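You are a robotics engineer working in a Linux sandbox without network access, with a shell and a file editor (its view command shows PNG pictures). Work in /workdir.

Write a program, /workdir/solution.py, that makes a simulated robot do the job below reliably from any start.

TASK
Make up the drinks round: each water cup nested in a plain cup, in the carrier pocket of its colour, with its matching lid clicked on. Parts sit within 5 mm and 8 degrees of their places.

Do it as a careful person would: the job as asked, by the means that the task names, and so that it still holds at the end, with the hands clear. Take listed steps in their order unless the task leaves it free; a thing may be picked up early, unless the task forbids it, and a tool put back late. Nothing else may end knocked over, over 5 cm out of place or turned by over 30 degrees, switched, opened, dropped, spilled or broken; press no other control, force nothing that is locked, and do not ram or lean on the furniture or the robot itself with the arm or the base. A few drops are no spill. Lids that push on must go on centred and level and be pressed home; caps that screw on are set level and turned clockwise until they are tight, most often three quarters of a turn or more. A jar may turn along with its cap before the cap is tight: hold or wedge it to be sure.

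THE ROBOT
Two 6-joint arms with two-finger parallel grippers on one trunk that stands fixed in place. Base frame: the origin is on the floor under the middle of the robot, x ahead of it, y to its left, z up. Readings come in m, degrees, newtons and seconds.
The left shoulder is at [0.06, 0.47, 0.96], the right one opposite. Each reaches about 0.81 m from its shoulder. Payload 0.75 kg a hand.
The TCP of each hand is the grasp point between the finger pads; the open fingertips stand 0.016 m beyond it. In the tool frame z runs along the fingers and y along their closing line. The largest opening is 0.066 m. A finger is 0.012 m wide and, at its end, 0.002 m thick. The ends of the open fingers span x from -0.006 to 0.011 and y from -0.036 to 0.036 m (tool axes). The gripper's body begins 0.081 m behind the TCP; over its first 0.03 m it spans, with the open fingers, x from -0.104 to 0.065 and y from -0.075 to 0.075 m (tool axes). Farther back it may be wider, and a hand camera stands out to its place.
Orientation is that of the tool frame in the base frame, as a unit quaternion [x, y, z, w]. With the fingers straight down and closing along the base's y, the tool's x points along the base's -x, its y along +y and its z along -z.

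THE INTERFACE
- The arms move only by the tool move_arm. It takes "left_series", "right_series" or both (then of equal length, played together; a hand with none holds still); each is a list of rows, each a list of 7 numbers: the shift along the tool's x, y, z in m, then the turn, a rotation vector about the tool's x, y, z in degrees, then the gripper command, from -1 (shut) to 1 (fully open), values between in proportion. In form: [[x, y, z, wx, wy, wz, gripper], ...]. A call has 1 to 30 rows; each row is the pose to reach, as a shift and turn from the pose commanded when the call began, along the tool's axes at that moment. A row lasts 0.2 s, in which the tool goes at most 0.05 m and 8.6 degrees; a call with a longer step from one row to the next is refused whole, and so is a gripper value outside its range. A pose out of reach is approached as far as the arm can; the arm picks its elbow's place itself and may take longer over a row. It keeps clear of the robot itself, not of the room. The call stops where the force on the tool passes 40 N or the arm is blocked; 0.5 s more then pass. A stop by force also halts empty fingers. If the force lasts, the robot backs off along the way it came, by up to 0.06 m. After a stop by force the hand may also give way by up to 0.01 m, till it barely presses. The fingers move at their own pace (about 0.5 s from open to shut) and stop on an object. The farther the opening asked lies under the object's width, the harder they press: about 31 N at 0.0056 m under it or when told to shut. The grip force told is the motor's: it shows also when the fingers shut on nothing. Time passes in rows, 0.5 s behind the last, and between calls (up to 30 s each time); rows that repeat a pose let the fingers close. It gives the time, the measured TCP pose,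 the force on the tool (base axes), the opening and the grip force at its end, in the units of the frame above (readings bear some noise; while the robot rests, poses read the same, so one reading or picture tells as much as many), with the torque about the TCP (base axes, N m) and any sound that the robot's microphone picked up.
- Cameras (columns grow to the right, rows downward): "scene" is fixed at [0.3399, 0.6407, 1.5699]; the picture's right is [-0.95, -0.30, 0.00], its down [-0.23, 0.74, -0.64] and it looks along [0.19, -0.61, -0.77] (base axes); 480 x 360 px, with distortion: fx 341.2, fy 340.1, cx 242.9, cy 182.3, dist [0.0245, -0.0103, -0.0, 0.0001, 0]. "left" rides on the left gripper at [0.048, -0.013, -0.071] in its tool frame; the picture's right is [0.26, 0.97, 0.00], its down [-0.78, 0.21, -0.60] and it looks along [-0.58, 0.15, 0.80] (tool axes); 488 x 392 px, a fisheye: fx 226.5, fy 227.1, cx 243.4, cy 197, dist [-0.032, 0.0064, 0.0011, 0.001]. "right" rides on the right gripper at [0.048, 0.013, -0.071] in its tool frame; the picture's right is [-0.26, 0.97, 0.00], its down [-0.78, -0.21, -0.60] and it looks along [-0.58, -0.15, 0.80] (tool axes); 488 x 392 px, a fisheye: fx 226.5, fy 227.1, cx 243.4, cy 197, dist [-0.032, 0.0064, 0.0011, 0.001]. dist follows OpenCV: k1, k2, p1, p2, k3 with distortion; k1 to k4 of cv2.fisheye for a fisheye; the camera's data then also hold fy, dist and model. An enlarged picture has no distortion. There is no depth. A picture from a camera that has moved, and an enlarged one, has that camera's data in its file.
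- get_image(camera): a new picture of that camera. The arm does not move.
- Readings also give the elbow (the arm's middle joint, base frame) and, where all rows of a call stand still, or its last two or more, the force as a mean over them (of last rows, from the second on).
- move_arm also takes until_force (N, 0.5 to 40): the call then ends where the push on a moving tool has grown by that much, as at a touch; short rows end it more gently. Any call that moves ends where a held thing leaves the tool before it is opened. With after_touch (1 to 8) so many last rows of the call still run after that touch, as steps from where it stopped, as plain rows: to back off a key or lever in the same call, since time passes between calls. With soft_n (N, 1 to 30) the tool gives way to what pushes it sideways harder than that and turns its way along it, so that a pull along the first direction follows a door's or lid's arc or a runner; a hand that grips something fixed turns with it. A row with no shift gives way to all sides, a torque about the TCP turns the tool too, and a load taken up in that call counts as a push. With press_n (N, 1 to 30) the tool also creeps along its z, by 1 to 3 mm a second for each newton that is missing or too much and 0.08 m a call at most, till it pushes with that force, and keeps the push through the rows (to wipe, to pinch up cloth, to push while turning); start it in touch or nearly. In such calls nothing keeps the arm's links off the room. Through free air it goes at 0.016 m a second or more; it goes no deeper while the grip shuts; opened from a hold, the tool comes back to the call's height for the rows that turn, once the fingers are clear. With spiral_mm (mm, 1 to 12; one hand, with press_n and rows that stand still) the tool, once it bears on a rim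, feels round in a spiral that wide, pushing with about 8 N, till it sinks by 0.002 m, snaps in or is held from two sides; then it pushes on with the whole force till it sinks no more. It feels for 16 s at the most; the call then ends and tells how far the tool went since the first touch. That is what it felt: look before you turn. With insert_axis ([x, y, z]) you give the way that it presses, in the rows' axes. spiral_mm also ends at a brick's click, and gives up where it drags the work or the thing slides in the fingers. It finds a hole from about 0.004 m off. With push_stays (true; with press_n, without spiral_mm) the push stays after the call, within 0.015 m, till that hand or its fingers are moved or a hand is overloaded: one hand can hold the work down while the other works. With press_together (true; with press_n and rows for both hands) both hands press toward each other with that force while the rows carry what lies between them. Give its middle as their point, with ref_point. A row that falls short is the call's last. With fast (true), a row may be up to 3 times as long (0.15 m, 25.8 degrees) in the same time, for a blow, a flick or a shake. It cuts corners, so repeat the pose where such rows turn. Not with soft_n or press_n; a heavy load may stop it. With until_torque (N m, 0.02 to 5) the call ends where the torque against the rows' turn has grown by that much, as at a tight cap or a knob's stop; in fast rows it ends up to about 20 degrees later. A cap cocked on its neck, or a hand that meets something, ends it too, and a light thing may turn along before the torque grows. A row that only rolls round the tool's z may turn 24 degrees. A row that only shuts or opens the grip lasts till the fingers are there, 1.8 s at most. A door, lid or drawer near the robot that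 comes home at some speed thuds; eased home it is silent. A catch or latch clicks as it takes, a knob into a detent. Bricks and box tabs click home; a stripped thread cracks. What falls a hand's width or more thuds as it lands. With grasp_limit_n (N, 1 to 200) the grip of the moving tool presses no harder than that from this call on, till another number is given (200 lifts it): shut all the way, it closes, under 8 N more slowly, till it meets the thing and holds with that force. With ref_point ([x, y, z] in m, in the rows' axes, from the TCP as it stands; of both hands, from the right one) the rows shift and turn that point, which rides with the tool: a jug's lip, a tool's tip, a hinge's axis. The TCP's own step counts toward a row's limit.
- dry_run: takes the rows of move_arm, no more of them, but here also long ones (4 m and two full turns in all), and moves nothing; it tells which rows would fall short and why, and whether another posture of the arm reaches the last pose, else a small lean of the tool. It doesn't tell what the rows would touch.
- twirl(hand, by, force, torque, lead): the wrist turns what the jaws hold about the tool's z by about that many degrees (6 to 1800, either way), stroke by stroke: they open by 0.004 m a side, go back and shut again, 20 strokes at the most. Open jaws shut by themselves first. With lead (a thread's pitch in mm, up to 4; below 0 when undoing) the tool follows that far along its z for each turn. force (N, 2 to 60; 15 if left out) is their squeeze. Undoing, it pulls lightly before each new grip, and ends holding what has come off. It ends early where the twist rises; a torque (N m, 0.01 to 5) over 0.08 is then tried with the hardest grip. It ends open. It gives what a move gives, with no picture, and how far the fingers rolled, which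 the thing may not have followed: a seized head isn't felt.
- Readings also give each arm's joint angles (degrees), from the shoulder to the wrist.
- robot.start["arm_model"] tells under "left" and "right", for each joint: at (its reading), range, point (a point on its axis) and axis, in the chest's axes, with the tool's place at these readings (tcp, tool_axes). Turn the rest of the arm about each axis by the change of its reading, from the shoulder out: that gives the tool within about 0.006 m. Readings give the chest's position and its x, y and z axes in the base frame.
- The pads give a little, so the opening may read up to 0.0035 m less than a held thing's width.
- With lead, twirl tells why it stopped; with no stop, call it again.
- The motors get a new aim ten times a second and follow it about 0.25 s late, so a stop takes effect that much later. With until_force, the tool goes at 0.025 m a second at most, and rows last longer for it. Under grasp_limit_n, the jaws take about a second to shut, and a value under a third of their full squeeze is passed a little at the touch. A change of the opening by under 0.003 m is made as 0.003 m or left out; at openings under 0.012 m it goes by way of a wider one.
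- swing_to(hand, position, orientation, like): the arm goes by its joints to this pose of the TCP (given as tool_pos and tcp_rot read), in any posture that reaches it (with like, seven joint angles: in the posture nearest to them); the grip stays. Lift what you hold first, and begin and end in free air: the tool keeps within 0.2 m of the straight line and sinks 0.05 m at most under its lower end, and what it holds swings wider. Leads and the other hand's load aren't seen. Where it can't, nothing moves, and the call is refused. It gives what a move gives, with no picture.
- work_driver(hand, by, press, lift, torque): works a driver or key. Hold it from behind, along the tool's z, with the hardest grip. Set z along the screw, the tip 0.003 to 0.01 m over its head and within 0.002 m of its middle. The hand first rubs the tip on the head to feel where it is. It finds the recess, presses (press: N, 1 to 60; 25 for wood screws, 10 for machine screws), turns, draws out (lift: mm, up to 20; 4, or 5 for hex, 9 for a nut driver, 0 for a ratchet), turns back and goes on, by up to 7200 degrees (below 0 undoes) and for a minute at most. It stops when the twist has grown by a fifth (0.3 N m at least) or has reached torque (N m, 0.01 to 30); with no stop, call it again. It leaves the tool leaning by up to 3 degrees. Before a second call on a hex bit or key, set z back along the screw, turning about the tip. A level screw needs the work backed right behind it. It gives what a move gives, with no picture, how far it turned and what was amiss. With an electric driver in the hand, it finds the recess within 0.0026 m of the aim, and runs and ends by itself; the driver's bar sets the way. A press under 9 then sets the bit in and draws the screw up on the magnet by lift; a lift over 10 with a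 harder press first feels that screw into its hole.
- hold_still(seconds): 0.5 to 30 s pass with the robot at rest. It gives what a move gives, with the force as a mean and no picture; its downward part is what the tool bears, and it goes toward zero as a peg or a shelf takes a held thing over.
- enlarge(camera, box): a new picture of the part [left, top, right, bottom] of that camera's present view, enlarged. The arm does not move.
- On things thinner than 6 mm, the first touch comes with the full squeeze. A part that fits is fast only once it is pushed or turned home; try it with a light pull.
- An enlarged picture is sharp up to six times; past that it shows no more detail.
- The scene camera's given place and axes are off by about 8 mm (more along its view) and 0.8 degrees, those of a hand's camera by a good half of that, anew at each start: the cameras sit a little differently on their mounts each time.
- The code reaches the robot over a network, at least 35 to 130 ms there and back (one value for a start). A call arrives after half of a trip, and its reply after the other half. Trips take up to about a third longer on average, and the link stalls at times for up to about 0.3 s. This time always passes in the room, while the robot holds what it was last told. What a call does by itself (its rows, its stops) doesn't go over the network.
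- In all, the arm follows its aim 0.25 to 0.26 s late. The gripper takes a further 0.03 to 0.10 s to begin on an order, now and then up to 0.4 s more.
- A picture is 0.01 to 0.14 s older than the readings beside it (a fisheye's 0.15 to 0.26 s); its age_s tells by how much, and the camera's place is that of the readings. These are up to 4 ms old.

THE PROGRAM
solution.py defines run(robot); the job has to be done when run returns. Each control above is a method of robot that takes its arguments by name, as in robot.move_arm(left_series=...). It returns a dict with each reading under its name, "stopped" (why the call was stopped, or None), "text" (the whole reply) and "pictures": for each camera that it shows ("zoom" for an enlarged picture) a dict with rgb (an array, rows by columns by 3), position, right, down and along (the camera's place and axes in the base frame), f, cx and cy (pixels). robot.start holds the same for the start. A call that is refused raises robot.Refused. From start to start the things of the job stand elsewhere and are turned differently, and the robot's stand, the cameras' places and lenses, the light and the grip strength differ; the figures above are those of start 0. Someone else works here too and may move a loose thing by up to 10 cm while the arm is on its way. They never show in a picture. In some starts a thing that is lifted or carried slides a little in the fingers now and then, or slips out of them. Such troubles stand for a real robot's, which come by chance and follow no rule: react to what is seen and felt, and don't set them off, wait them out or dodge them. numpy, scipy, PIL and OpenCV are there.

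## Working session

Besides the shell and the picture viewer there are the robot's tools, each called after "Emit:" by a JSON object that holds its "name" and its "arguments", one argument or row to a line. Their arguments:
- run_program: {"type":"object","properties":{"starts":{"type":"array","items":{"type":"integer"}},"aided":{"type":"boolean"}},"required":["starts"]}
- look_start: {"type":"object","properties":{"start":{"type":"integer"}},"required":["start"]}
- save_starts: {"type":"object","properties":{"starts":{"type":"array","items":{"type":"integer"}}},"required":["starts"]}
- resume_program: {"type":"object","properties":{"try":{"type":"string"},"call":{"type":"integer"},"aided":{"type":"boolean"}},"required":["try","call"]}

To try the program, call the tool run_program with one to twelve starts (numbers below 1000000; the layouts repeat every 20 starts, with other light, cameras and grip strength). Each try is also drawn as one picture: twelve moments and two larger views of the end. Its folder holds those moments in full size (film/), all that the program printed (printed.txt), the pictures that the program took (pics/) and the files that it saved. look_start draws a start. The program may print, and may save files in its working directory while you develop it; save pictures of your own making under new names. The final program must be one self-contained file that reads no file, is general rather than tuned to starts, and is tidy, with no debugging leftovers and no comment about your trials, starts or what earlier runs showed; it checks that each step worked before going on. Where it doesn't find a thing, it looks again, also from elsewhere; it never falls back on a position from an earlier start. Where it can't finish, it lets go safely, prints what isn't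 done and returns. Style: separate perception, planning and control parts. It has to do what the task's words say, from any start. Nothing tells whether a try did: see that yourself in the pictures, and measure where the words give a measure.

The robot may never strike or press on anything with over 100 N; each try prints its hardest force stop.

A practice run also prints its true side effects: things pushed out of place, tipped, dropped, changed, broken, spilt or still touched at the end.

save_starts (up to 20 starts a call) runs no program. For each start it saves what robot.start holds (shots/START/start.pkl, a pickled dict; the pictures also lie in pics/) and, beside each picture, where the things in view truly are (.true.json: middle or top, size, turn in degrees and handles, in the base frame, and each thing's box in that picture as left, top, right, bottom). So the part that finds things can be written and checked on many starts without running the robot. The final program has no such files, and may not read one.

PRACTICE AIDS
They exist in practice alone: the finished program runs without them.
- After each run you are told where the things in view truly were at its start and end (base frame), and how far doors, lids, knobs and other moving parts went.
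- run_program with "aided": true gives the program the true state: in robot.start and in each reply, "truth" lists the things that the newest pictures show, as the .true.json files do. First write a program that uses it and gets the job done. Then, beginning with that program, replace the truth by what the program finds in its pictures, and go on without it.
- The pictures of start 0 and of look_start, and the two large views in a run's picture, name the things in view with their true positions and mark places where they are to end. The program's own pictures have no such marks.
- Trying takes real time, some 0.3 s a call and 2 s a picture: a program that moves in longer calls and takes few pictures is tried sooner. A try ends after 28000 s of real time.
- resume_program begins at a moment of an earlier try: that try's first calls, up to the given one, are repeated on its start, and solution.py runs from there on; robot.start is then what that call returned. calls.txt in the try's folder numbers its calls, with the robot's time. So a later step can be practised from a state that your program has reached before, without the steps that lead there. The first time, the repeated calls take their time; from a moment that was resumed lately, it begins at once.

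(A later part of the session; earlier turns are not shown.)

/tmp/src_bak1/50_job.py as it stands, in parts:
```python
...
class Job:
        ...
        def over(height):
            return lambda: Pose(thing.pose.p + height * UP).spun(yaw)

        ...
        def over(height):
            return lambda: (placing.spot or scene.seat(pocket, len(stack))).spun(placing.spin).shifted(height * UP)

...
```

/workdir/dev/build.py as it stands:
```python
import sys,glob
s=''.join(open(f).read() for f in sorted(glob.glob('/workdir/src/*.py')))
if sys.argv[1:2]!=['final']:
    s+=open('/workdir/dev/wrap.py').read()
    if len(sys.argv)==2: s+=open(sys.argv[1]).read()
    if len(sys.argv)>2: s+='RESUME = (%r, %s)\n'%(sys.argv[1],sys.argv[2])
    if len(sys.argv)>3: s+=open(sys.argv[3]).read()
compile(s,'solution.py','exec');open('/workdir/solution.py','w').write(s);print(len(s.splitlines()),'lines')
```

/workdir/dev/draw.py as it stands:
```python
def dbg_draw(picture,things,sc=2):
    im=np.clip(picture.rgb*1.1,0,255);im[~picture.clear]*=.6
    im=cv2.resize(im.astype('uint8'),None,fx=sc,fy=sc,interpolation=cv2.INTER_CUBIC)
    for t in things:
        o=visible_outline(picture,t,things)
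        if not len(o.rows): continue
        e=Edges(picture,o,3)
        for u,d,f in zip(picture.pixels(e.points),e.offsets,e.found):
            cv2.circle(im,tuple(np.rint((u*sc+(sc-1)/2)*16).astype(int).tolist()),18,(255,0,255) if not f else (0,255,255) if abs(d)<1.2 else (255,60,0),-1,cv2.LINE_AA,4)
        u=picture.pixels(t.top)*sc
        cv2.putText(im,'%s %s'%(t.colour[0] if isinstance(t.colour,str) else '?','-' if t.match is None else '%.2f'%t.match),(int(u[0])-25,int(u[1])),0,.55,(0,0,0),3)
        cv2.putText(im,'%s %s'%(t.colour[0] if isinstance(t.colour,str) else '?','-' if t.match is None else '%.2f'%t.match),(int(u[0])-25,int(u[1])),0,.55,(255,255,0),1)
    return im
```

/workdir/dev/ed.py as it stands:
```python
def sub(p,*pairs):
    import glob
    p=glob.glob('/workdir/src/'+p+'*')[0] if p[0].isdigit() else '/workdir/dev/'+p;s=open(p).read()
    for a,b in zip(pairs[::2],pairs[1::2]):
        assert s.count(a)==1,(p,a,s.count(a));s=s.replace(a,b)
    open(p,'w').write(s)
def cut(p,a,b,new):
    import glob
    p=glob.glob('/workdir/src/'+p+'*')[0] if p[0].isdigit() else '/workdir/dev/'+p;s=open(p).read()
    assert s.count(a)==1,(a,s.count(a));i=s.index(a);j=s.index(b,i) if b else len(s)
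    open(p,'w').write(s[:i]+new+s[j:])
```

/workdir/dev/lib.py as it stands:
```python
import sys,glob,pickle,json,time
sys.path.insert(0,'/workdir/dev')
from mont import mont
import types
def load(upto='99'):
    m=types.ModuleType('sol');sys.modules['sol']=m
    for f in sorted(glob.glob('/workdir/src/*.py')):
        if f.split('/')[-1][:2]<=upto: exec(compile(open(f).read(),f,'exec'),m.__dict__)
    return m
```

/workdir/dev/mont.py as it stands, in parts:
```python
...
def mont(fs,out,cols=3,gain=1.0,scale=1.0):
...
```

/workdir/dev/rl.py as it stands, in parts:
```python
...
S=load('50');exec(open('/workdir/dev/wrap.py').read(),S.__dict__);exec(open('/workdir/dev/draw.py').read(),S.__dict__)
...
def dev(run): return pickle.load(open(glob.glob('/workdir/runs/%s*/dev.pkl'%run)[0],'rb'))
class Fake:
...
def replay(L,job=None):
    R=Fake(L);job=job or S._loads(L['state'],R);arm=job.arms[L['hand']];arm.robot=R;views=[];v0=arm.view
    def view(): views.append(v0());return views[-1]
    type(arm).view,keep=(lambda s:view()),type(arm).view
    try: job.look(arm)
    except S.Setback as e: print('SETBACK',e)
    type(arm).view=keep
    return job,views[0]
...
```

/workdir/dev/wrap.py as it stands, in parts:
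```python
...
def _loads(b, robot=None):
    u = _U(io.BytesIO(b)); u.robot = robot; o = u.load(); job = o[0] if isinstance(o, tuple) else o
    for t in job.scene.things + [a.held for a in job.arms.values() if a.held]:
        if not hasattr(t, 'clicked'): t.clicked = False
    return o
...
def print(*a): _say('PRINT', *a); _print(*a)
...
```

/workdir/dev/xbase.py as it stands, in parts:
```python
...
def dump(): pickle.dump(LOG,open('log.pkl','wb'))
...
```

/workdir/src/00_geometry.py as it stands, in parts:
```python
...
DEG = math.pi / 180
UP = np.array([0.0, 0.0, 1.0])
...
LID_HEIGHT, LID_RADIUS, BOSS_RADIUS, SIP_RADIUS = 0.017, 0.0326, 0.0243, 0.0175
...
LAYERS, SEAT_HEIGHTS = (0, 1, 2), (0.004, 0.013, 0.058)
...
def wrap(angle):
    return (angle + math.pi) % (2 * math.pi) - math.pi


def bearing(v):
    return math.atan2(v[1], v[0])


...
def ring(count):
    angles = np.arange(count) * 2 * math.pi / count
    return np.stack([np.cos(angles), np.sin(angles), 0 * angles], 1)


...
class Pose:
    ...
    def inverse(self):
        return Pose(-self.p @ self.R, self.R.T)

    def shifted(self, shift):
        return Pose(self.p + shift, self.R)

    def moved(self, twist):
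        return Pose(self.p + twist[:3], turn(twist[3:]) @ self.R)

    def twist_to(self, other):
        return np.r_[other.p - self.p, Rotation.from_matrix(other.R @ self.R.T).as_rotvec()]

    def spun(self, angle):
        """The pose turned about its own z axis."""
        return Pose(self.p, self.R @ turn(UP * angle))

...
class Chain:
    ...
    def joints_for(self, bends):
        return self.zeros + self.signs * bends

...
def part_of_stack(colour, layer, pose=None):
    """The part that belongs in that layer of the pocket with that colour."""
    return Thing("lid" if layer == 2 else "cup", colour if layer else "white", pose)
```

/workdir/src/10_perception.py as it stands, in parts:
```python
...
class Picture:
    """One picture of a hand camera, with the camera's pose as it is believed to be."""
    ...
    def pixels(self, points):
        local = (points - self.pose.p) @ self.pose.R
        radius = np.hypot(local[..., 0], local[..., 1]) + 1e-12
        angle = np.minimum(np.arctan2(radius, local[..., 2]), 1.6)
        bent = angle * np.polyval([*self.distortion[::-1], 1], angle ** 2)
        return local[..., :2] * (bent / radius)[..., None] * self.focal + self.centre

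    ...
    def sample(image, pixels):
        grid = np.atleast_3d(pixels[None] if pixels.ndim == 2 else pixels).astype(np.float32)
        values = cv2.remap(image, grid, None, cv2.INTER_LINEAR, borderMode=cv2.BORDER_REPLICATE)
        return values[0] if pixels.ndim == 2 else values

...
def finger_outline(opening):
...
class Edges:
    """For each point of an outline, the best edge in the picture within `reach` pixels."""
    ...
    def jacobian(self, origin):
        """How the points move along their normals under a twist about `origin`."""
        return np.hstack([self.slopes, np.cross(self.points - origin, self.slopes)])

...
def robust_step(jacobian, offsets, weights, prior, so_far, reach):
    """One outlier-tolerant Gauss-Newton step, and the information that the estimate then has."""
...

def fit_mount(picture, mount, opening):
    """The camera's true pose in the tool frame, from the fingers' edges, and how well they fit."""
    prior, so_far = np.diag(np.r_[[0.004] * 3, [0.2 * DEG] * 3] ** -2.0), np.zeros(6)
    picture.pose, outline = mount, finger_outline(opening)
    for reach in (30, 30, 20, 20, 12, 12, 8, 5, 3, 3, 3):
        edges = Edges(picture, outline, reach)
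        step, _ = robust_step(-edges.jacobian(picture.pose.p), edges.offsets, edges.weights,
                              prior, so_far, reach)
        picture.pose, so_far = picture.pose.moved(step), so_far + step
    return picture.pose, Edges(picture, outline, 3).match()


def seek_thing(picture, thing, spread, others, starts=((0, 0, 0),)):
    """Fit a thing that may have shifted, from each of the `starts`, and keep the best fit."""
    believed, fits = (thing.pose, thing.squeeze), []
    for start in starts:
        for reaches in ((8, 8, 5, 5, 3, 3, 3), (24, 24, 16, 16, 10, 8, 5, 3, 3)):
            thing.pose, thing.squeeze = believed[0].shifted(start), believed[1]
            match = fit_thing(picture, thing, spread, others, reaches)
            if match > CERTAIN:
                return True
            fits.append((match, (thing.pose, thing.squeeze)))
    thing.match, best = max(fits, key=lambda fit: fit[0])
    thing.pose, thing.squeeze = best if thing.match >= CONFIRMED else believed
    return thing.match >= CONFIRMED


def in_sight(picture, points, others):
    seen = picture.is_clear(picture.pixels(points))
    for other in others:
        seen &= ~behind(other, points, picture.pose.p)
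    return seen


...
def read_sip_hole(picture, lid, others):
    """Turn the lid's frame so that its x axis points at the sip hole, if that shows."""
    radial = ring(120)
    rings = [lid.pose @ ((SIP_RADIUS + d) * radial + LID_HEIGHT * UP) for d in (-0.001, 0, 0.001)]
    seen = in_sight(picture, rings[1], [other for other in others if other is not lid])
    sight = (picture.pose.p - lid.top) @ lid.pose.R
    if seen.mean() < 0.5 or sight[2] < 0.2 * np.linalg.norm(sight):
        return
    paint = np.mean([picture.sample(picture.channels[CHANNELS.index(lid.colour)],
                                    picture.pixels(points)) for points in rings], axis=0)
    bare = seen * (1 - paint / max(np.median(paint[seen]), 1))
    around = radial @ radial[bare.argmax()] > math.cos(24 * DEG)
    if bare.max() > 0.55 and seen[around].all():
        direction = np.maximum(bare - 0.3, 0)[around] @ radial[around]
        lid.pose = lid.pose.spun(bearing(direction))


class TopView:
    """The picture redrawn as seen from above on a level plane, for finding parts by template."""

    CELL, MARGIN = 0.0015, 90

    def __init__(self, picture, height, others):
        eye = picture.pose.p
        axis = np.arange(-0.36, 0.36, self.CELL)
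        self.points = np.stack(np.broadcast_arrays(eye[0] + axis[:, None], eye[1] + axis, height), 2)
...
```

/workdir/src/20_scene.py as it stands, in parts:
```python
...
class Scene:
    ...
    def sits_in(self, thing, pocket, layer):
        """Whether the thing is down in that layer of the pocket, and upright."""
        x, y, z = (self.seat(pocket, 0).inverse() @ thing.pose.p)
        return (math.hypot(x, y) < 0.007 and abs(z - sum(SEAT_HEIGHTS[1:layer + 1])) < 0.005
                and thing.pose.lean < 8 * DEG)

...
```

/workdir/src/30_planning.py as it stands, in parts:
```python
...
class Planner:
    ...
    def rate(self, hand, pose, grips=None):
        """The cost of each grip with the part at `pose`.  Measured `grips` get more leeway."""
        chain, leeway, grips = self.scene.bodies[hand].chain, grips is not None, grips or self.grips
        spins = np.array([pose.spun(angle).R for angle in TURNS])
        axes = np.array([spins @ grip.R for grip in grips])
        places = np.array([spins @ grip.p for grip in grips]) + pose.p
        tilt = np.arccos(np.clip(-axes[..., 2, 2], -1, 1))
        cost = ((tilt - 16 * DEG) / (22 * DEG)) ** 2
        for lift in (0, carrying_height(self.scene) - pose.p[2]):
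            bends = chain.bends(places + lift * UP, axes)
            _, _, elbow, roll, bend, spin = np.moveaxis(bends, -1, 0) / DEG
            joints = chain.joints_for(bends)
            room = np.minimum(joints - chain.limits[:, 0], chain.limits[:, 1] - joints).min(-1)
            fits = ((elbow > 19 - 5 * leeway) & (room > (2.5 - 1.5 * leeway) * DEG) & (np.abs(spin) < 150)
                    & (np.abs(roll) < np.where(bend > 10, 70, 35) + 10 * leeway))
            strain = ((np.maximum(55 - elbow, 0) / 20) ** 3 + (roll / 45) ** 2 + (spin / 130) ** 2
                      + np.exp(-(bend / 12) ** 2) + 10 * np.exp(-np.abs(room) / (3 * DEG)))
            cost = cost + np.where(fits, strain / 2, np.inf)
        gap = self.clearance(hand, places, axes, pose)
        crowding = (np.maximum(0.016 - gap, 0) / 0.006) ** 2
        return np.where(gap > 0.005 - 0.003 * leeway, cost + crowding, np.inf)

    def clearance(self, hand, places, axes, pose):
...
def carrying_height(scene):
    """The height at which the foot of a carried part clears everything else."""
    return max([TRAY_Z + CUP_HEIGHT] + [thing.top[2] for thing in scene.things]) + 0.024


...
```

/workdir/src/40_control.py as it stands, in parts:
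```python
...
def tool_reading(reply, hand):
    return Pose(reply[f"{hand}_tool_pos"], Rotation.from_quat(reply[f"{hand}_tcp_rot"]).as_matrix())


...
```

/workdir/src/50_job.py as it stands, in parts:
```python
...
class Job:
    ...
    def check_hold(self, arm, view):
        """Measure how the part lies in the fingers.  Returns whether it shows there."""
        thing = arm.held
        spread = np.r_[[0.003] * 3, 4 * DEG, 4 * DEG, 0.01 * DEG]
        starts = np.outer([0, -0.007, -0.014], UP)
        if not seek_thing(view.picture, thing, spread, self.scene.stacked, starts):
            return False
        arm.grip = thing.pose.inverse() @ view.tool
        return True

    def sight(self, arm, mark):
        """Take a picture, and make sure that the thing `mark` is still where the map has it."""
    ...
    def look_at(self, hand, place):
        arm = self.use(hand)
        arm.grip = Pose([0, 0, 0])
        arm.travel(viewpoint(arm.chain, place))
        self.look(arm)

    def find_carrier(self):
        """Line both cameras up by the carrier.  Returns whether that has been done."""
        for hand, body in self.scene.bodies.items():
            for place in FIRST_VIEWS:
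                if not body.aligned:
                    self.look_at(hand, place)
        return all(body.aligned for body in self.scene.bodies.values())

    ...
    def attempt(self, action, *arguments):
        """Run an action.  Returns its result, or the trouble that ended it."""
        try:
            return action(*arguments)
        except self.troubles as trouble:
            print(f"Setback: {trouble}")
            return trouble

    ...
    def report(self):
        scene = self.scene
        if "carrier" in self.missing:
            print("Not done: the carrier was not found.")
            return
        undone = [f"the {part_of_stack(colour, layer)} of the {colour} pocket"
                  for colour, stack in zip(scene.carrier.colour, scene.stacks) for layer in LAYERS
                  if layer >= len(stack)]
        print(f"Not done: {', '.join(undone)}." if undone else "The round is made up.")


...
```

```bash
cd /workdir/dev; cat p1.py; cat > z9.py <<'E'
import re,glob,numpy as np
for r in sorted(glob.glob('/workdir/runs/01[56]_*/log.txt')):
    Q=np.array([[float(x) for x in l.split('q [')[1].strip().rstrip(']').split()] for l in open(r) if 'steered' in l])
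    print(r[-20:-8],len(Q),'q5<12:',[(int(q[3]),int(q[4])) for q in Q if q[4]<12],'roll>70',[(int(q[3]),int(q[4])) for q in Q if abs(q[3])>70])
E
python3 z9.py
```

```text
from lib import *
S=load('20');exec(open('/workdir/dev/draw.py').read(),S.__dict__);globals().update({k:v for k,v in S.__dict__.items() if k[:2]!='__'})
np.set_printoptions(precision=1,suppress=True,linewidth=200)
def readq(ch,r,h):
    return ch.joints_at(Pose(r[h+'_tool_pos'],Rotation.from_quat(r[h+'_tcp_rot']).as_matrix()),np.radians(r[h+'_joint angles'])[ch.used])
def errs(sc,T):
    out=[]
    for t in sc.things:
        nm={'lid':'cup lid','carrier':'cup carrier'}.get(t.kind,'cup')
        c=[x for x in T if x['name'].endswith(nm)];x=min(c,key=lambda x:np.linalg.norm(x['centre'][:2]-t.pose.p[:2]))
        out.append('%s:%.0f'%(''.join(w[0] for w in str(t).split()),1000*np.linalg.norm(x['centre'][:2]-t.pose.p[:2]))+('/%d'%(wrap(bearing(t.pose.R[:,0])-(x['yaw']-90)*DEG)/DEG) if t.kind=='lid' else ''))
    return ' '.join(out)
ims=[]
for s in (0,5,10):
    log=pickle.load(open(f'/workdir/runs/005_start{s}/log.pkl','rb'));st=log[0]
    ch={h:Chain(st,h) for h in HANDS};sc=Scene(ch);T=st['truth'];shots=[]
    for r in log[1:]:
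        if 'left_tool_pos' in r: last=r
        elif r['tag']['tag'] not in('fingers','joint','park') and 'zoom' not in r['pictures']: shots.append((r,last))
    shots.sort(key=lambda x:x[0]['tag']['tag']!='survey')
    for r,last in shots:
        t0=time.time();h=r['tag']['h'];b=sc.bodies[h];q=readq(ch[h],last,h);pic=Picture(r['pictures'][h]);first=b.mount is None
        if first:
            tool=Pose(last[h+'_tool_pos'],Rotation.from_quat(last[h+'_tcp_rot']).as_matrix())
            b.mount,m=fit_mount(pic,tool.inverse()@pic.pose,last[h+'_opening']);print('mount',b.mount.p*1000,m)
        sc.begin(b,q,pic,last[h+'_opening']);p0=b.tool(q)[0];gone=[]
        if not first: gone=sc.track(b,q,pic);sc.forget(gone)
        if first or sc.missing(): sc.discover(b,q,pic);g2=sc.track(b,q,pic);sc.forget(g2);gone+=g2
        sc.read_details(pic);d=p0.twist_to(b.tool(q)[0])
        ms=[t.match for t in sc.things if t.match is not None]
        if r['tag']['tag']=='survey' or gone or s==0: print(s,h[0],r['tag']['tag'],'%.1fs'%(time.time()-t0),d[:3]*1000,d[3:]/DEG,'gone',[str(g) for g in gone],len(sc.missing()),'min %.2f'%min(ms+[1]),errs(sc,T) if r['tag']['tag']=='survey' else '')
        if s==0: ims.append(dbg_draw(pic,sc.things))
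    print(errs(sc,T))
mont([ims[i] for i in(0,1,2,3,7,14)],'/workdir/pics/m.png',3,1,.62)
s/015_start0 42 q5<12: [(-5, 10), (-5, 7), (7, -6), (-5, -11), (-14, -18), (-8, -24), (6, 11), (6, 8), (-4, 8), (-6, -37), (-5, -41), (9, 10), (22, 6)] roll>70 []
/015_start10 48 q5<12: [(1, -30), (2, -34), (-4, -21), (-3, -27), (11, 10), (4, -22), (2, -26), (1, 6), (5, 2)] roll>70 []
/015_start11 45 q5<12: [(-4, -24), (-5, -26), (-4, -32), (-11, -15), (-7, -19)] roll>70 []
/015_start12 37 q5<12: [(4, -1), (5, -7), (13, -4), (5, -8)] roll>70 []
/015_start16 43 q5<12: [(-1, -13)] roll>70 []
/015_start19 39 q5<12: [(-5, 9), (-11, -24), (-7, -30), (-5, 7), (-11, 3), (6, -11), (-1, -16), (17, -7), (-8, -12)] roll>70 []
/016_start21 40 q5<12: [(-12, -22), (-8, -28), (-7, 11), (-10, 6), (-6, -28), (-5, -34), (-5, 8)] roll>70 []
/016_start22 37 q5<12: [(1, -35), (0, -43), (-6, 1), (0, -3), (-1, 10), (-2, 3)] roll>70 []
/016_start23 42 q5<12: [(-2, 9), (-3, 6), (-1, -11), (1, -17), (-2, -10), (3, -16), (2, 10), (3, 6), (11, 8)] roll>70 []
/016_start25 40 q5<12: [(0, -5), (-1, -10), (-5, 2), (2, -5)] roll>70 []
/016_start26 37 q5<12: [(-3, -2), (1, -6), (2, 9), (0, 4), (5, 9), (6, 5)] roll>70 []
/016_start27 41 q5<12: [(-25, -3), (5, 9), (12, 3), (-13, 10)] roll>70 []
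/016_start28 46 q5<12: [(-7, -4), (-4, -7), (0, -3), (-3, -10)] roll>70 []
/016_start29 40 q5<12: [(-7, -11), (2, -19), (5, -17), (-3, -24), (-1, 11)] roll>70 []
/016_start33 41 q5<12: [(-12, 10), (-8, -26), (-6, -32)] roll>70 [(109, 16), (145, 15)]
/016_start35 37 q5<12: [(0, -8), (-2, -15), (-1, 10), (-1, -6), (3, -13)] roll>70 [(71, 40)]
/016_start37 37 q5<12: [(1, 8), (-1, -34), (-1, -42), (2, 8), (-7, 3)] roll>70 []
/016_start38 37 q5<12: [(11, -1), (-4, -20), (-2, -26), (-3, 6)] roll>70 []
```

```bash
cd /workdir/dev; cat ev.py; ls ../runs/016_start29; python3 ev.py 016 2>&1 | tail -30; grep -n "lid" ../runs/016_start29/log.txt | grep SEATED;  grep -n "lid" ../runs/016_start38/log.txt | grep SEATED
```

```text
"""replay every look of runs; held match and error against truth (relative to carrier)"""
from rl import *
def nearest(T,name,p):
    c=[t for t in T if t['name']==name]
    return min(c,key=lambda t:np.linalg.norm(np.array(t['centre'])-p)) if c else None
def err(t,T):
    c=t.pose@(UP*t.height/2);n='cup carrier' if t.kind=='carrier' else 'cup lid' if t.kind=='lid' else 'plain cup' if t.colour=='white' else 'water cup'
    x=nearest(T,n,c);return None if x is None else c-x['centre']
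for run in sys.argv[1:]:
    D=dev(run);out=[];low=[]
    for i,L in enumerate(D['looks']):
        job=S._loads(L['state'],Fake(L));arm=job.arms[L['hand']]
        if not job.scene.carrier or (arm.held and arm.held.kind!='cup'): continue
        arm.reply=dict(arm.reply);arm.reply[arm.hand+'_finger_force']=5
        import io,contextlib
        with contextlib.redirect_stdout(io.StringIO()): job,v=replay(L,job)
        low+=[t.match for t in job.scene.loose if t.match is not None and t.colour=='white']
        if arm.held and job.scene.carrier.match:
            a,b=err(arm.held,L['truth']),err(job.scene.carrier,L['truth'])
            if a is not None and b is not None: out.append((i,arm.held.match or 0,*((a-b)*1000),arm.held.colour=='white'))
    o=np.array(out)
    for w in (1,0):
        x=o[o[:,5]==w]
        if len(x): print(run,'plain' if w else 'water',np.round(np.sort(x[:,1])[:8]*100).astype(int),'rms',np.sqrt((x[:,2:5]**2).mean(0)).round(2).tolist(),'max',np.abs(x[:,2:5]).max(0).round(1).tolist())
    print('   loose plain',np.round(np.sort(low)[:12]*100).astype(int))
calls.txt
dev.pkl
film
film.png
log.txt
pics
printed.txt
solution.py
016 plain [77 78 78 78 79 84 85 87] rms [1.03, 0.47, 0.6] max [2.3, 1.1, 1.1]
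016 water [82 85 86 86 87 87 88 89] rms [1.16, 1.02, 0.87] max [1.9, 2.4, 1.5]
   loose plain [69 73 82 83 87 88 88 89 89 91 92 92]
322: SEATED blue lid [-1.   0.4 -1.3] [-0.3  0.4  3.5] 0.985911995675092 [539.  -46.4 827.5]
361: SEATED red lid [-1.1  0.6 -1.1] [-0.9  0.1  0.7] 0.9999999999999998 [538.7  46.3 828.1]
398: SEATED green lid [ 0.2  0.3 -1.7] [ 0.2  0.1 -2.3] 1.0 [446.7  43.5 827.3]
438: SEATED yellow lid [-0.1 -0.2 -1.3] [ 0.4  0.4 -0.2] 1.0 [447.3 -48.2 827.8]
248: SEATED red lid [-1.1  0.  -1.7] [-0.8  0.4 -0. ] 0.9692307692307692 [527.2 -59.1 827.9]
278: SEATED blue lid [-1.6 -0.4 -1.4] [ 0.3  0.3 -5.5] 0.9523809523809523 [ 526.4 -151.   828.3]
314: SEATED green lid [-0.3 -0.9 -2.1] [-0.8  0.7 -0.2] 1.0 [433.5 -58.8 827.7]
360: SEATED yellow lid [-0.8 -0.8 -1.9] [ 0.9  0.1 -0.3] 1.0 [ 433.9 -150.5  827.7]
```

```bash
cd /workdir; sed -n 258,278p runs/016_start38/log.txt | cut -c1-230; cat runs/016_start38/printed.txt | tail -8 | cut -c1-600; cat runs/016_start38/calls.txt | tail -3
```

```text
  steered z0.755 [-0.5  0.1 -1.4] [-0.1  0.2  0.2] q [63.6 46.8 73.7 -7.3 44.8 21.6]
   #184 fingers 0.040 -> 0.0505 force 8.3 drift [1.  0.  0.7]
   #185 r move n11 err [-0.9  2.2 -3.3] [0.3 0.1 0.3] want [0.0, -9.52, -5.82, 1.13, 15.28, -1.82] miss [0.08, 0.07, 0.5, 0.41, -0.48, -0.25] F [-0.1, -0.9, -6.8]
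  #186 LOOK71 r t350 [ 0.1 -0.8  0.4] [-0.1  0.  -0.1] HELD 0.98 sq0.003 [ 1.2  0.2 -1.5] [ 0.1 -0.2 -0. ] C:93 yl:100 pc:23 gwc:100 
STEP at call 186
 DELIVER blue lid
   #187 r move n13 err [-2.6  0.5 -1.3] [0.2 0.6 0.3] want [-29.98, -1.13, 1.17, 8.27, -0.54, -33.4] miss [-0.04, -0.02, 0.21, 0.24, 0.43, -0.35] F [-2.1, -1.9, -5.3]
  #188 LOOK72 r t354 [-0.3  0.4 -1.7] [-0.1 -0.1  0. ] HELD 0.91 sq0.004 [ 1.4  0.2 -1.8] [-1.3 -0.4  0. ] C:96 pc:96 pc:46 bwc:95 gwc:100 ywc:100 
   #189 r move n6 err [ 0.2 -0.9 -1.1] [ 0.1 -0.  -0.1] want [-0.65, 1.98, 1.67, 1.71, -3.65, -1.3] miss [-0.13, 0.09, 0.07, 0.12, -0.19, -0.14] F [-7.4, -4.9, -0.4]
  #190 LOOK73 r t357 [0.  0.2 0. ] [ 0.1 -0.1 -0. ] HELD 0.88 sq0.000 [ 0.2 -0.  -0.2] [ 0.1 -0.   0. ] C:96 gwc:97 
  steered z0.839 [ 0.3 -0.7 -1.3] [ 0.3 -0.1 -0.1] q [ 32.8  38.3  71.3   4.8  55.7 -15.6]
   #191 r move n1 err [-0.5  0.6 -0.3] [-0.1  0.2 -0.2] want [0.2, 0.2, 0.1, -0.4, -0.19, 0.19] miss [0.11, 0.03, -0.03, -0.18, 0.15, 0.38] F [-1.5, -0.9, 2.9]
   #192 push 2 [ 0.4 -0.  -1.9] [-0.  0. -0.] F [0.9 0.6 3.5] op 0.0488
   #193 push 5 [-0.5  0.2 -4.2] [0.1 0.3 0.1] F [-1.4  0.   4.3] op 0.0488
   #194 push 8 [-2.2 -0.  -5.2] [0.  0.7 0.1] F [-6.2  0.3  7.6] op 0.0485
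   #195 ODD {'heard': 'snap'}
   #195 push 11 [-2.8 -0.8 -6.9] [-0.2  0.7  0.1] F [-2.2 -0.3  9.4] op 0.0488
   #196 fingers 0.059 -> 0.0587 force 0.1 drift [ 0.2 -0.6  0.1]
   #197 r move n6 err [-0.5  1.  -1.5] [-0.  -0.1  0.2] want [-0.0, -2.8, -3.55, -0.32, 6.33, 0.6] miss [0.09, -0.11, 0.51, 0.07, -0.51, -0.22] F [-1.1, 0.8, -6.9]
  #198 LOOK74 r t369 [ 0.4 -0.2  0.2] [-0.1 -0.   0.1]  C:96 gwc:100 ywc:100 rl:70 bl:95 
 SEATED blue lid [-1.6 -0.4 -1.4] [ 0.3  0.3 -5.5] 0.9523809523809523 [ 526.4 -151.   828.3]
The round is made up.
calls 262 looks 91 robot time 476.4 wall 953
260 472.6 s move_arm
261 472.8 s get_image
262 476.4 s move_arm
```

```bash
cd /workdir/dev; cat > y1.py <<'E'
from rl import *
for run in sorted(glob.glob('/workdir/runs/'+sys.argv[1]+'*')):
    run=run.split('/')[-1]; D=pickle.load(open('/workdir/runs/%s/dev.pkl'%run,'rb')); hist={}; cy=None; fin={}
    for i,L in enumerate(D['looks']):
        job=S._loads(L['state'],Fake(L)); T=L['truth'] or []
        C=[t for t in T if t['name']=='cup carrier']
        if C and job.scene.carrier: cy=(C[0]['yaw'], C[0]['yaw']-job.scene.carrier.pose.yaw/DEG)
        lids=[t for t in T if t['name']=='cup lid']
        for x in lids:
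            if x['centre'][2]>.83 and x['centre'][2]<.843: fin[tuple(np.round(np.array(x['centre'][:2])/.04).astype(int))]=round((x['yaw']-cy[0]+45)%90-45,1)
        for t in job.scene.things:
            if t.kind=='lid' and lids:
                x=min(lids,key=lambda x:np.linalg.norm(x['centre'][:2]-t.pose.p[:2]))
                if np.linalg.norm(x['centre'][:2]-t.pose.p[:2])<.01:
                    hist.setdefault(t.colour,[]).append((t in job.scene.stacked, round(wrap(t.pose.yaw-(x['yaw']-90)*DEG)/DEG,1)))
    print(run, list(fin.values()), 'before pick', [[e for s,e in h if not s][-1] for h in hist.values()])
E
python3 y1.py 016
```

```text
016_start21 [1.0, 0.0, 0.0, 0.0] before pick [-0.0, 0.3, -0.5, -1.0]
016_start22 [-2.0, 0.0, -2.0, -1.0] before pick [0.9, 0.6, 0.4, 0.4]
016_start23 [0.0, -1.0, 0.0, 0.0] before pick [1.9, -0.2, -0.4, 0.2]
016_start25 [0.0, 1.0, 0.0, 0.0] before pick [0.1, 0.1, -0.1, -0.1]
016_start26 [-1.0, 0.0, 0.0] before pick [-1.1, -1.7, -1.1, -1.1]Traceback (most recent call last):
  File "/workdir/dev/y1.py", line 16, in <module>
    print(run, list(fin.values()), 'before pick', [[e for s,e in h if not s][-1] for h in hist.values()])
                                                   ~~~~~~~~~~~~~~~~~~~~~~~~~^^^^
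IndexError: list index out of range
```

```bash
cd /workdir/dev; sed -i 's/\[\[e for s,e in h if not s\]\[-1\] for/[[e for s,e in h if not s][-2:] for/' y1.py; python3 y1.py 016 | tail -7; python3 y1.py 015
```

```text
016_start27 [0.0, 1.0, 3.0, 1.0] before pick [[-0.3, -0.6], [-0.3, -0.6], [-0.6, -0.6], []]
016_start28 [1.0, 0.0, 0.0, 1.0] before pick [[-0.9, -0.3], [0.9, 0.2], [0.5, -0.3], [0.3, 0.3]]
016_start29 [4.0, 0.0, -2.0, 0.0] before pick [[-0.7, -0.0], [-1.0, -0.2], [1.3, -1.6], [0.2, -0.3]]
016_start33 [-1.0, 2.0, 0.0, 1.0] before pick [[0.9, -0.2], [0.4, 0.7], [-0.0, 0.7], [1.0, 0.8]]
016_start35 [0.0, 1.0, 0.0, 1.0] before pick [[-0.0, 0.3], [-0.2, -0.2], [0.0, -0.2], [0.0, 0.2]]
016_start37 [-1.0, 0.0, 0.0, -1.0] before pick [[0.3, 0.5], [0.3, 0.6], [0.6, 0.5], [1.1, 0.8]]
016_start38 [0.0, -5.0, 0.0, 0.0] before pick [[0.2, -0.1], [0.4, -0.3], [0.2, -0.4], [-0.0, 0.1]]
015_start0 [-1.0, 0.0, 1.0, -1.0] before pick [[-0.2, 0.6], [0.5, 0.4], [1.3, 1.1], [0.6, -0.4]]
015_start10 [-2.0, 1.0, 0.0, 1.0] before pick [[0.6, 0.0], [0.3, 0.3], [-0.3, -0.5], [0.7, 0.7]]
015_start11 [-1.0, 0.0, 1.0, 1.0] before pick [[0.7, -0.6], [0.4, -0.2], [0.4, 0.1], [-0.2, -0.5]]
015_start12 [2.0, 0.0, -1.0, 1.0] before pick [[-0.3, 1.9], [-0.0, -0.7], [-0.5, -0.3], [-0.9, -1.1]]
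015_start16 [0.0, -1.0, 0.0, 1.0] before pick [[-0.3, -0.1], [0.4, -0.3], [-0.2, -0.5], [0.1, -0.5]]
015_start19 [-1.0, 0.0, 0.0, 2.0] before pick [[-0.5, -0.5], [-0.9, -0.8], [-0.5, 0.1], [-1.0, -0.3]]
```

```bash
cd /workdir/dev; cat > tmp.py <<'E'
from ed import *
sub('50','''            return False
        arm.grip = thing.pose.inverse() @ view.tool
''','''            return False
        if thing.kind == "lid":
            read_sip_hole(view.picture, thing, [])
        arm.grip = thing.pose.inverse() @ view.tool
''','''                if not body.aligned:
                    self.look_at(hand, place)
''','''                if not body.aligned:
                    self.attempt(self.look_at, hand, place)
''')
cut('10','def fit_mount(','def seek_thing','''def fit_mount(picture, nominal, opening):
    """The camera's true pose in the tool frame, from the fingers' edges, and how well they fit."""
    prior, outline, fits = np.diag(np.r_[[0.004] * 3, [0.2 * DEG] * 3] ** -2.0), finger_outline(opening), []
    for start in np.vstack([np.zeros(3), np.eye(3), -np.eye(3)]) * 0.008:
        picture.pose, so_far = nominal.shifted(start), np.r_[start, 0, 0, 0]
        for reach in (30, 30, 20, 20, 12, 12, 8, 5, 3, 3, 3):
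            edges = Edges(picture, outline, reach)
            step, _ = robust_step(-edges.jacobian(picture.pose.p), edges.offsets, edges.weights,
                                  prior, so_far, reach)
            picture.pose, so_far = picture.pose.moved(step), so_far + step
        fits.append((picture.pose, Edges(picture, outline, 3).match() or 0.0))
    return max(fits, key=lambda fit: fit[1])


''')
cut('30','''        for lift in (0, carrying_height''','''        gap = self.clearance(hand''','''        lifts = (0, carrying_height(self.scene) - pose.p[2])
        bends = np.array([chain.bends(places + lift * UP, axes) for lift in lifts])
        _, _, elbow, roll, bend, spin = np.moveaxis(bends, -1, 0) / DEG
        joints = chain.joints_for(bends)
        room = np.minimum(joints - chain.limits[:, 0], chain.limits[:, 1] - joints).min(-1)
        # A wrist that straightens on the way up must not be bent sideways, or it flips over.
        flips = (bend[0] * bend[1] < 0) & (np.abs(bend * np.sin(roll * DEG)) > 3 + leeway)
        fits = ((elbow > 19 - 5 * leeway) & (room > (2.5 - 1.5 * leeway) * DEG) & (np.abs(spin) < 150)
                & (np.abs(roll) < np.where(bend > 10, 70, 35) + 10 * leeway) & ~flips)
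        strain = ((np.maximum(55 - elbow, 0) / 20) ** 3 + (roll / 45) ** 2 + (spin / 130) ** 2
                  + np.exp(-(bend / 12) ** 2) + 10 * np.exp(-np.abs(room) / (3 * DEG)))
        cost = cost + np.where(fits, strain, np.inf).mean(0)
''')
E
python3 tmp.py; cat > m2.py <<'E'
from rl import *
import io,contextlib
for run in sorted(glob.glob('/workdir/runs/01[569]*')):
    D=pickle.load(open(run+'/dev.pkl','rb')); out=[]; ye=[]
    for i,L in enumerate(D['looks']):
        if i<8:
            R=Fake(L); job=S._loads(L['state'],R); arm=job.arms[L['hand']]
            if arm.body.mount is None:
                pic=Picture(R.pic); nominal=tool_reading(arm.reply,arm.hand).inverse()@pic.pose; t0=time.time()
                m,match=fit_mount(pic,nominal,arm.opening); out.append('%s %.2f %s'%(arm.hand[0],match,nominal.twist_to(m)[:3]*1000))
        elif '019' not in run:
            job=S._loads(L['state'],Fake(L)); arm=job.arms[L['hand']]
            if arm.held and arm.held.kind=='lid':
                R=Fake(L); arm.robot=R; v=arm.view(); y0=arm.held.pose.yaw
                ok=job.check_hold(arm,v); lids=[t for t in L['truth'] if t['name']=='cup lid']
                x=min(lids,key=lambda x:np.linalg.norm(x['centre']-arm.held.pose.p))
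                ye.append([wrap(y-(x['yaw']-90)*DEG)/DEG for y in (y0,arm.held.pose.yaw)])
    ye=np.array(ye).reshape(-1,2); print(run[-11:],*out,'| yaw err before/after rms',np.sqrt((ye**2).mean(0)) if len(ye) else '','max',np.abs(ye).max(0) if len(ye) else '')
E
OMP_NUM_THREADS=1 python3 m2.py
```

```text
/015_start0 l 1.00 [3.2 1.5 2.6] r 1.00 [-2.  -3.4  7.6] | yaw err before/after rms [0.8 0.8] max [1. 2.]
015_start10 l 1.00 [-5.6  3.6 -1.9] r 1.00 [ 5.4  3.8 -3.4] | yaw err before/after rms [0.4 0.6] max [0.8 1.4]
015_start11 l 1.00 [ 0.3  2.7 -4.4] r 1.00 [0.9 2.3 0.6] | yaw err before/after rms [ 0.9 20.8] max [ 2.  62.4]
015_start12 l 0.99 [-3.  -1.6 -3.6] r 1.00 [ 4.1  6.5 -4.6] | yaw err before/after rms [1.4 1.2] max [2.5 2.8]
015_start16 l 1.00 [ 4.6 -0.   2. ] r 1.00 [-4.2 -1.7 -6. ] | yaw err before/after rms [0.9 0.8] max [1.8 1.6]
015_start19 l 0.99 [4.3 5.6 2.5] r 0.99 [ 9.4  5.1 -9.8] | yaw err before/after rms [1.4 0.5] max [2.8 0.7]
016_start21 l 0.97 [-0.  1. -4.] r 0.95 [ 5.  -0.8 -5.9] | yaw err before/after rms [0.8 0.8] max [1.3 1.4]
016_start22 l 0.99 [0.2 1.4 4.3] r 1.00 [-4.5  3.3  0.5] | yaw err before/after rms [1.1 0.6] max [2.4 1.4]
016_start23 l 0.99 [ 2.7  2.7 -0.1] r 0.99 [ 0.3 -8.2  9.4] r 0.97 [ 0.4 -8.1  9.6] r 0.98 [ 0.4 -8.3  9.4] r 0.98 [ 0.5 -8.3  9.3] r 0.97 [ 0.6 -8.4  9.5] | yaw err before/after rms [1.  5.1] max [ 2.1 18.8]
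016_start25 l 0.99 [-0.6 -1.3  3.6] r 0.98 [ 9.4  3.6 -7.5] | yaw err before/after rms [0.4 0.6] max [0.7 1.2]
016_start26 l 0.96 [ 5.6  0.1 -3.2] r 0.98 [ 0.9 -5.   1.9] | yaw err before/after rms [1.4 1.2] max [2.4 1.8]
016_start27 l 0.98 [ 1.1 -2.1 -1.3] r 1.00 [-0.7  2.2  0.5] | yaw err before/after rms [2.4 2.4] max [4.8 4.7]
016_start28 l 1.00 [ 3.5  2.  -9.5] r 1.00 [ 6.1  1.1 -3.1] | yaw err before/after rms [0.8 0.9] max [1.4 2.2]
016_start29 l 0.98 [ 4.  -1.7 -6.1] r 0.98 [-4.4 -2.1  3.2] | yaw err before/after rms [1.1 0.5] max [2.3 1.2]
016_start33 l 0.99 [-0.8  0.5  4.3] r 0.95 [ 3.   1.  -0.8] | yaw err before/after rms [0.9 1.5] max [1.9 3.2]
016_start35 l 1.00 [0.2 1.7 4.9] r 1.00 [-2.1  0.2  3.3] | yaw err before/after rms [0.7 0.9] max [1.8 1.6]
016_start37 l 1.00 [ 5.6  0.3 -5.7] r 0.99 [-0.2 -3.6  2.3] | yaw err before/after rms [1.1 0.9] max [1.6 1.9]
016_start38 l 0.99 [-1.7 -0.4 -2.8] r 0.99 [-3.7  0.1  9.9] | yaw err before/after rms [2.1 0.6] max [5.3 1.1]
/019_start0 l 1.00 [3.2 1.5 2.6] r 0.99 [-1.8 -3.6  7.6] | yaw err before/after rms  max 
019_start10 l 0.99 [-5.4  4.1 -1.9] r 1.00 [ 5.3  4.  -3.4] | yaw err before/after rms  max 
019_start12 l 0.99 [-3.  -1.6 -3.6] r 1.00 [ 4.   6.7 -4.7] | yaw err before/after rms  max 
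019_start19 l 0.98 [4.2 5.8 2.3] r 0.98 [ 9.4  5.2 -9.7] | yaw err before/after rms  max 
019_start22 l 1.00 [0.2 1.4 4.3] r 0.99 [-4.7  3.3  0.8] | yaw err before/after rms  max 
019_start26 l 0.97 [ 5.8 -0.1 -3. ] r 1.00 [ 0.9 -5.   1.7] | yaw err before/after rms  max 
019_start29 l 0.97 [ 3.8 -1.9 -6.3] r 1.00 [-3.7 -2.2  3.7] | yaw err before/after rms  max 
019_start37 l 1.00 [ 5.5  0.4 -5.5] r 0.99 [ 0.1 -3.6  2.4] | yaw err before/after rms  max 
```

```bash
cd /workdir/dev; cat > m3.py <<'E'
from rl import *
ims=[]
for run in ('015_start11','016_start23','016_start27','016_start33'):
    D=pickle.load(open('/workdir/runs/'+run+'/dev.pkl','rb'))
    for i,L in enumerate(D['looks']):
        job=S._loads(L['state'],Fake(L)); arm=job.arms[L['hand']]
        if arm.held and arm.held.kind=='lid':
            R=Fake(L); arm.robot=R; v=arm.view(); y0=arm.held.pose.yaw
            ok=job.check_hold(arm,v); lids=[t for t in L['truth'] if t['name']=='cup lid']
            x=min(lids,key=lambda x:np.linalg.norm(x['centre']-arm.held.pose.p))
            e=[wrap(y-(x['yaw']-90)*DEG)/DEG for y in (y0,arm.held.pose.yaw)]
            if abs(e[1])>3:
                print(run,i,np.array(e)); im=dbg_draw(v.picture,[arm.held])
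                for u in v.picture.pixels(arm.held.pose@(SIP_RADIUS*ring(24)+LID_HEIGHT*UP)): cv2.circle(im,tuple(np.rint(u*2).astype(int)),1,(255,255,255),-1)
                cv2.circle(im,tuple(np.rint(2*v.picture.pixels(arm.held.pose@np.array([SIP_RADIUS,0,LID_HEIGHT]))).astype(int)),9,(255,255,255),1)
                ims.append(im[160:660,220:760])
mont(ims[:6],'/workdir/pics/m.png',3,1,.7)
E
OMP_NUM_THREADS=1 python3 m3.py
```

```text
015_start11 86 [ 2.  46.5]
015_start11 87 [ 1.5 62.4]
015_start11 88 [ 1.5 -3.3]
016_start23 82 [ 2.1 18.8]
016_start27 83 [-1.1 -4.2]
016_start27 94 [-4.7 -4.7]
016_start27 95 [-4.8 -4.7]
016_start33 80 [-1.2  3.2]
016_start33 81 [-1.2  3.1]
```

View /workdir/pics/m.png

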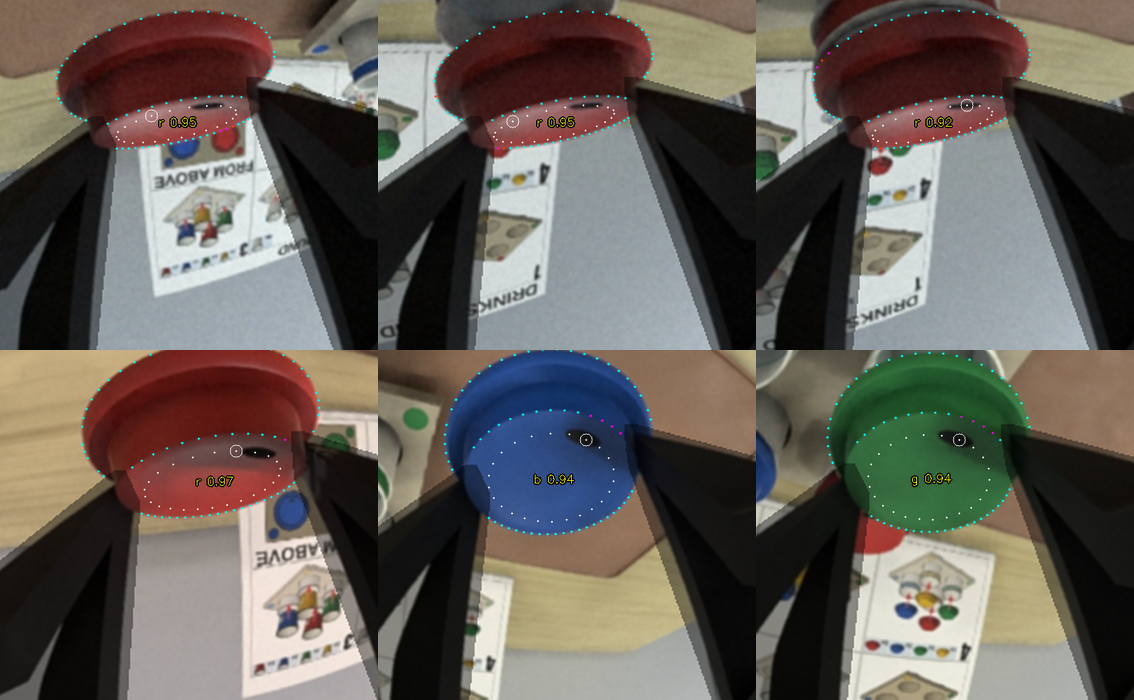

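```bash
cd /workdir/dev; cat > m4.py <<'E'
from rl import *
import copy
def new(picture, lid, others):
    radial = ring(120)
    rings = [lid.pose @ ((SIP_RADIUS + d) * radial + LID_HEIGHT * UP) for d in (-0.001, 0, 0.001)]
    seen = in_sight(picture, rings[1], [other for other in others if other is not lid])
    sight = (picture.pose.p - lid.top) @ lid.pose.R
    if seen.mean() < 0.5 or sight[2] < 0.2 * np.linalg.norm(sight):
        return
    light = np.mean([picture.sample(picture.rgb, picture.pixels(points)).max(1) for points in rings], axis=0)
    beside = np.minimum(np.roll(light, 8), np.roll(light, -8))
    dip = (1 - light / np.maximum(beside, 1)) * (seen & np.roll(seen, 8) & np.roll(seen, -8))
    hole = dip.argmax(); new.dip=dip[hole]
    around = radial @ radial[hole] > math.cos(24 * DEG)
    if dip[hole] > THR:
        darkness = np.maximum((light[hole] + beside[hole]) / 2 - light, 0)
        lid.pose = lid.pose.spun(bearing(darkness[around] @ radial[around]))
THR=0.1
rows=[]
import multiprocessing as mp
def one(run):
    rows=[]
    D=pickle.load(open(run+'/dev.pkl','rb'))
    for i,L in enumerate(D['looks']):
        job=S._loads(L['state'],Fake(L)); arm=job.arms[L['hand']]
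        if not any(t.kind=='lid' for t in job.scene.things+[arm.held] if t) or arm.body.mount is None: continue
        calls=[]; keep=S.read_sip_hole
        def spy(p,l,o):
            lids=[t for t in L['truth'] if t['name']=='cup lid']
            if not lids: return
            x=min(lids,key=lambda x:np.linalg.norm(x['centre']-l.pose.p))
            if np.linalg.norm(x['centre']-l.pose.p)>.025: return
            r=[]; new.dip=0
            for f in (keep,new):
                p0=l.pose; f(p,l,o); r.append(np.nan if l.pose is p0 else wrap(l.pose.yaw-(x['yaw']-90)*DEG)/DEG); l.pose=p0
            rows.append((run[-11:],i,l.colour,l is arm.held,np.linalg.norm(p.pose.p-l.top),new.dip,*r))
        S.read_sip_hole=spy
        import io,contextlib
        with contextlib.redirect_stdout(io.StringIO()): replay(L,job)
        S.read_sip_hole=keep
    return rows
with mp.Pool(4) as P: rows=sum(P.map(one,sorted(glob.glob('/workdir/runs/01[56]*'))),[])
pickle.dump(rows,open('/tmp/sip.pkl','wb'))
E
nproc; time OMP_NUM_THREADS=1 python3 m4.py; cat > m5.py <<'E'
import pickle,numpy as np
R=pickle.load(open('/tmp/sip.pkl','rb')); A=np.array([r[3:] for r in R],float)
for name,sel in (('held',A[:,0]==1),('near',(A[:,0]==0)&(A[:,1]<.2)),('far',(A[:,0]==0)&(A[:,1]>=.2))):
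    a=A[sel]; print(name,len(a))
    for lab,e in [('old',a[:,3])]+[('new%.2f'%t,np.where(a[:,2]>t,a[:,4],np.nan)) for t in (.1,.2,.3,.4,.5)]:
        e=np.abs(e[~np.isnan(e)]); print('  ',lab,len(e),'med %.2f'%np.median(e),'>3:',(e>3).sum(),'>6:',(e>6).sum(),'>15',(e>15).sum())
E
python3 m5.py
```

```text
2
held 258
   old 249 med 0.60 >3: 9 >6: 3 >15 3
   new0.10 249 med 0.50 >3: 3 >6: 0 >15 0
   new0.20 249 med 0.50 >3: 3 >6: 0 >15 0
   new0.30 249 med 0.50 >3: 3 >6: 0 >15 0
   new0.40 249 med 0.50 >3: 3 >6: 0 >15 0
   new0.50 245 med 0.50 >3: 3 >6: 0 >15 0
near 773
   old 485 med 0.49 >3: 8 >6: 4 >15 4
   new0.10 507 med 0.50 >3: 1 >6: 1 >15 1
   new0.20 501 med 0.50 >3: 0 >6: 0 >15 0
   new0.30 500 med 0.50 >3: 0 >6: 0 >15 0
   new0.40 485 med 0.50 >3: 0 >6: 0 >15 0
   new0.50 433 med 0.47 >3: 0 >6: 0 >15 0
far 1083
   old 297 med 0.91 >3: 52 >6: 27 >15 23
   new0.10 812 med 0.67 >3: 41 >6: 2 >15 0
   new0.20 747 med 0.63 >3: 20 >6: 0 >15 0
   new0.30 587 med 0.57 >3: 7 >6: 0 >15 0
   new0.40 318 med 0.53 >3: 1 >6: 0 >15 0
   new0.50 98 med 0.51 >3: 0 >6: 0 >15 0
real	3m3.818s
user	5m31.318s
sys	0m7.344s
```

```bash
cd /workdir/dev; cat > tmp.py <<'E'
from ed import *
cut('10','''    paint = np.mean([picture.sample(picture.channels''','''class TopView''','''    light = np.mean([picture.sample(picture.rgb, picture.pixels(points)).max(1) for points in rings], axis=0)
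    beside = np.minimum(np.roll(light, 8), np.roll(light, -8))
    dip = (1 - light / np.maximum(beside, 1)) * (seen & np.roll(seen, 8) & np.roll(seen, -8))
    hole = dip.argmax()
    if dip[hole] > 0.3:
        around = radial @ radial[hole] > math.cos(24 * DEG)
        darkness = np.maximum((light[hole] + beside[hole]) / 2 - light, 0)
        lid.pose = lid.pose.spun(bearing(darkness[around] @ radial[around]))


''')
sub('50','''        undone = [f"the {part_of_stack(colour, layer)} of the {colour} pocket"
                  for colour, stack in zip(scene.carrier.colour, scene.stacks) for layer in LAYERS
                  if layer >= len(stack)]
''','''        undone = [f"the {part_of_stack(colour, layer)} of the {colour} pocket"
                  for pocket, (colour, stack) in enumerate(zip(scene.carrier.colour, scene.stacks))
                  for layer in LAYERS
                  if layer >= len(stack) or not scene.sits_in(stack[layer], pocket, layer)]
''')
E
python3 tmp.py; cd ..; python3 dev/build.py
```

```text
1936 lines
```

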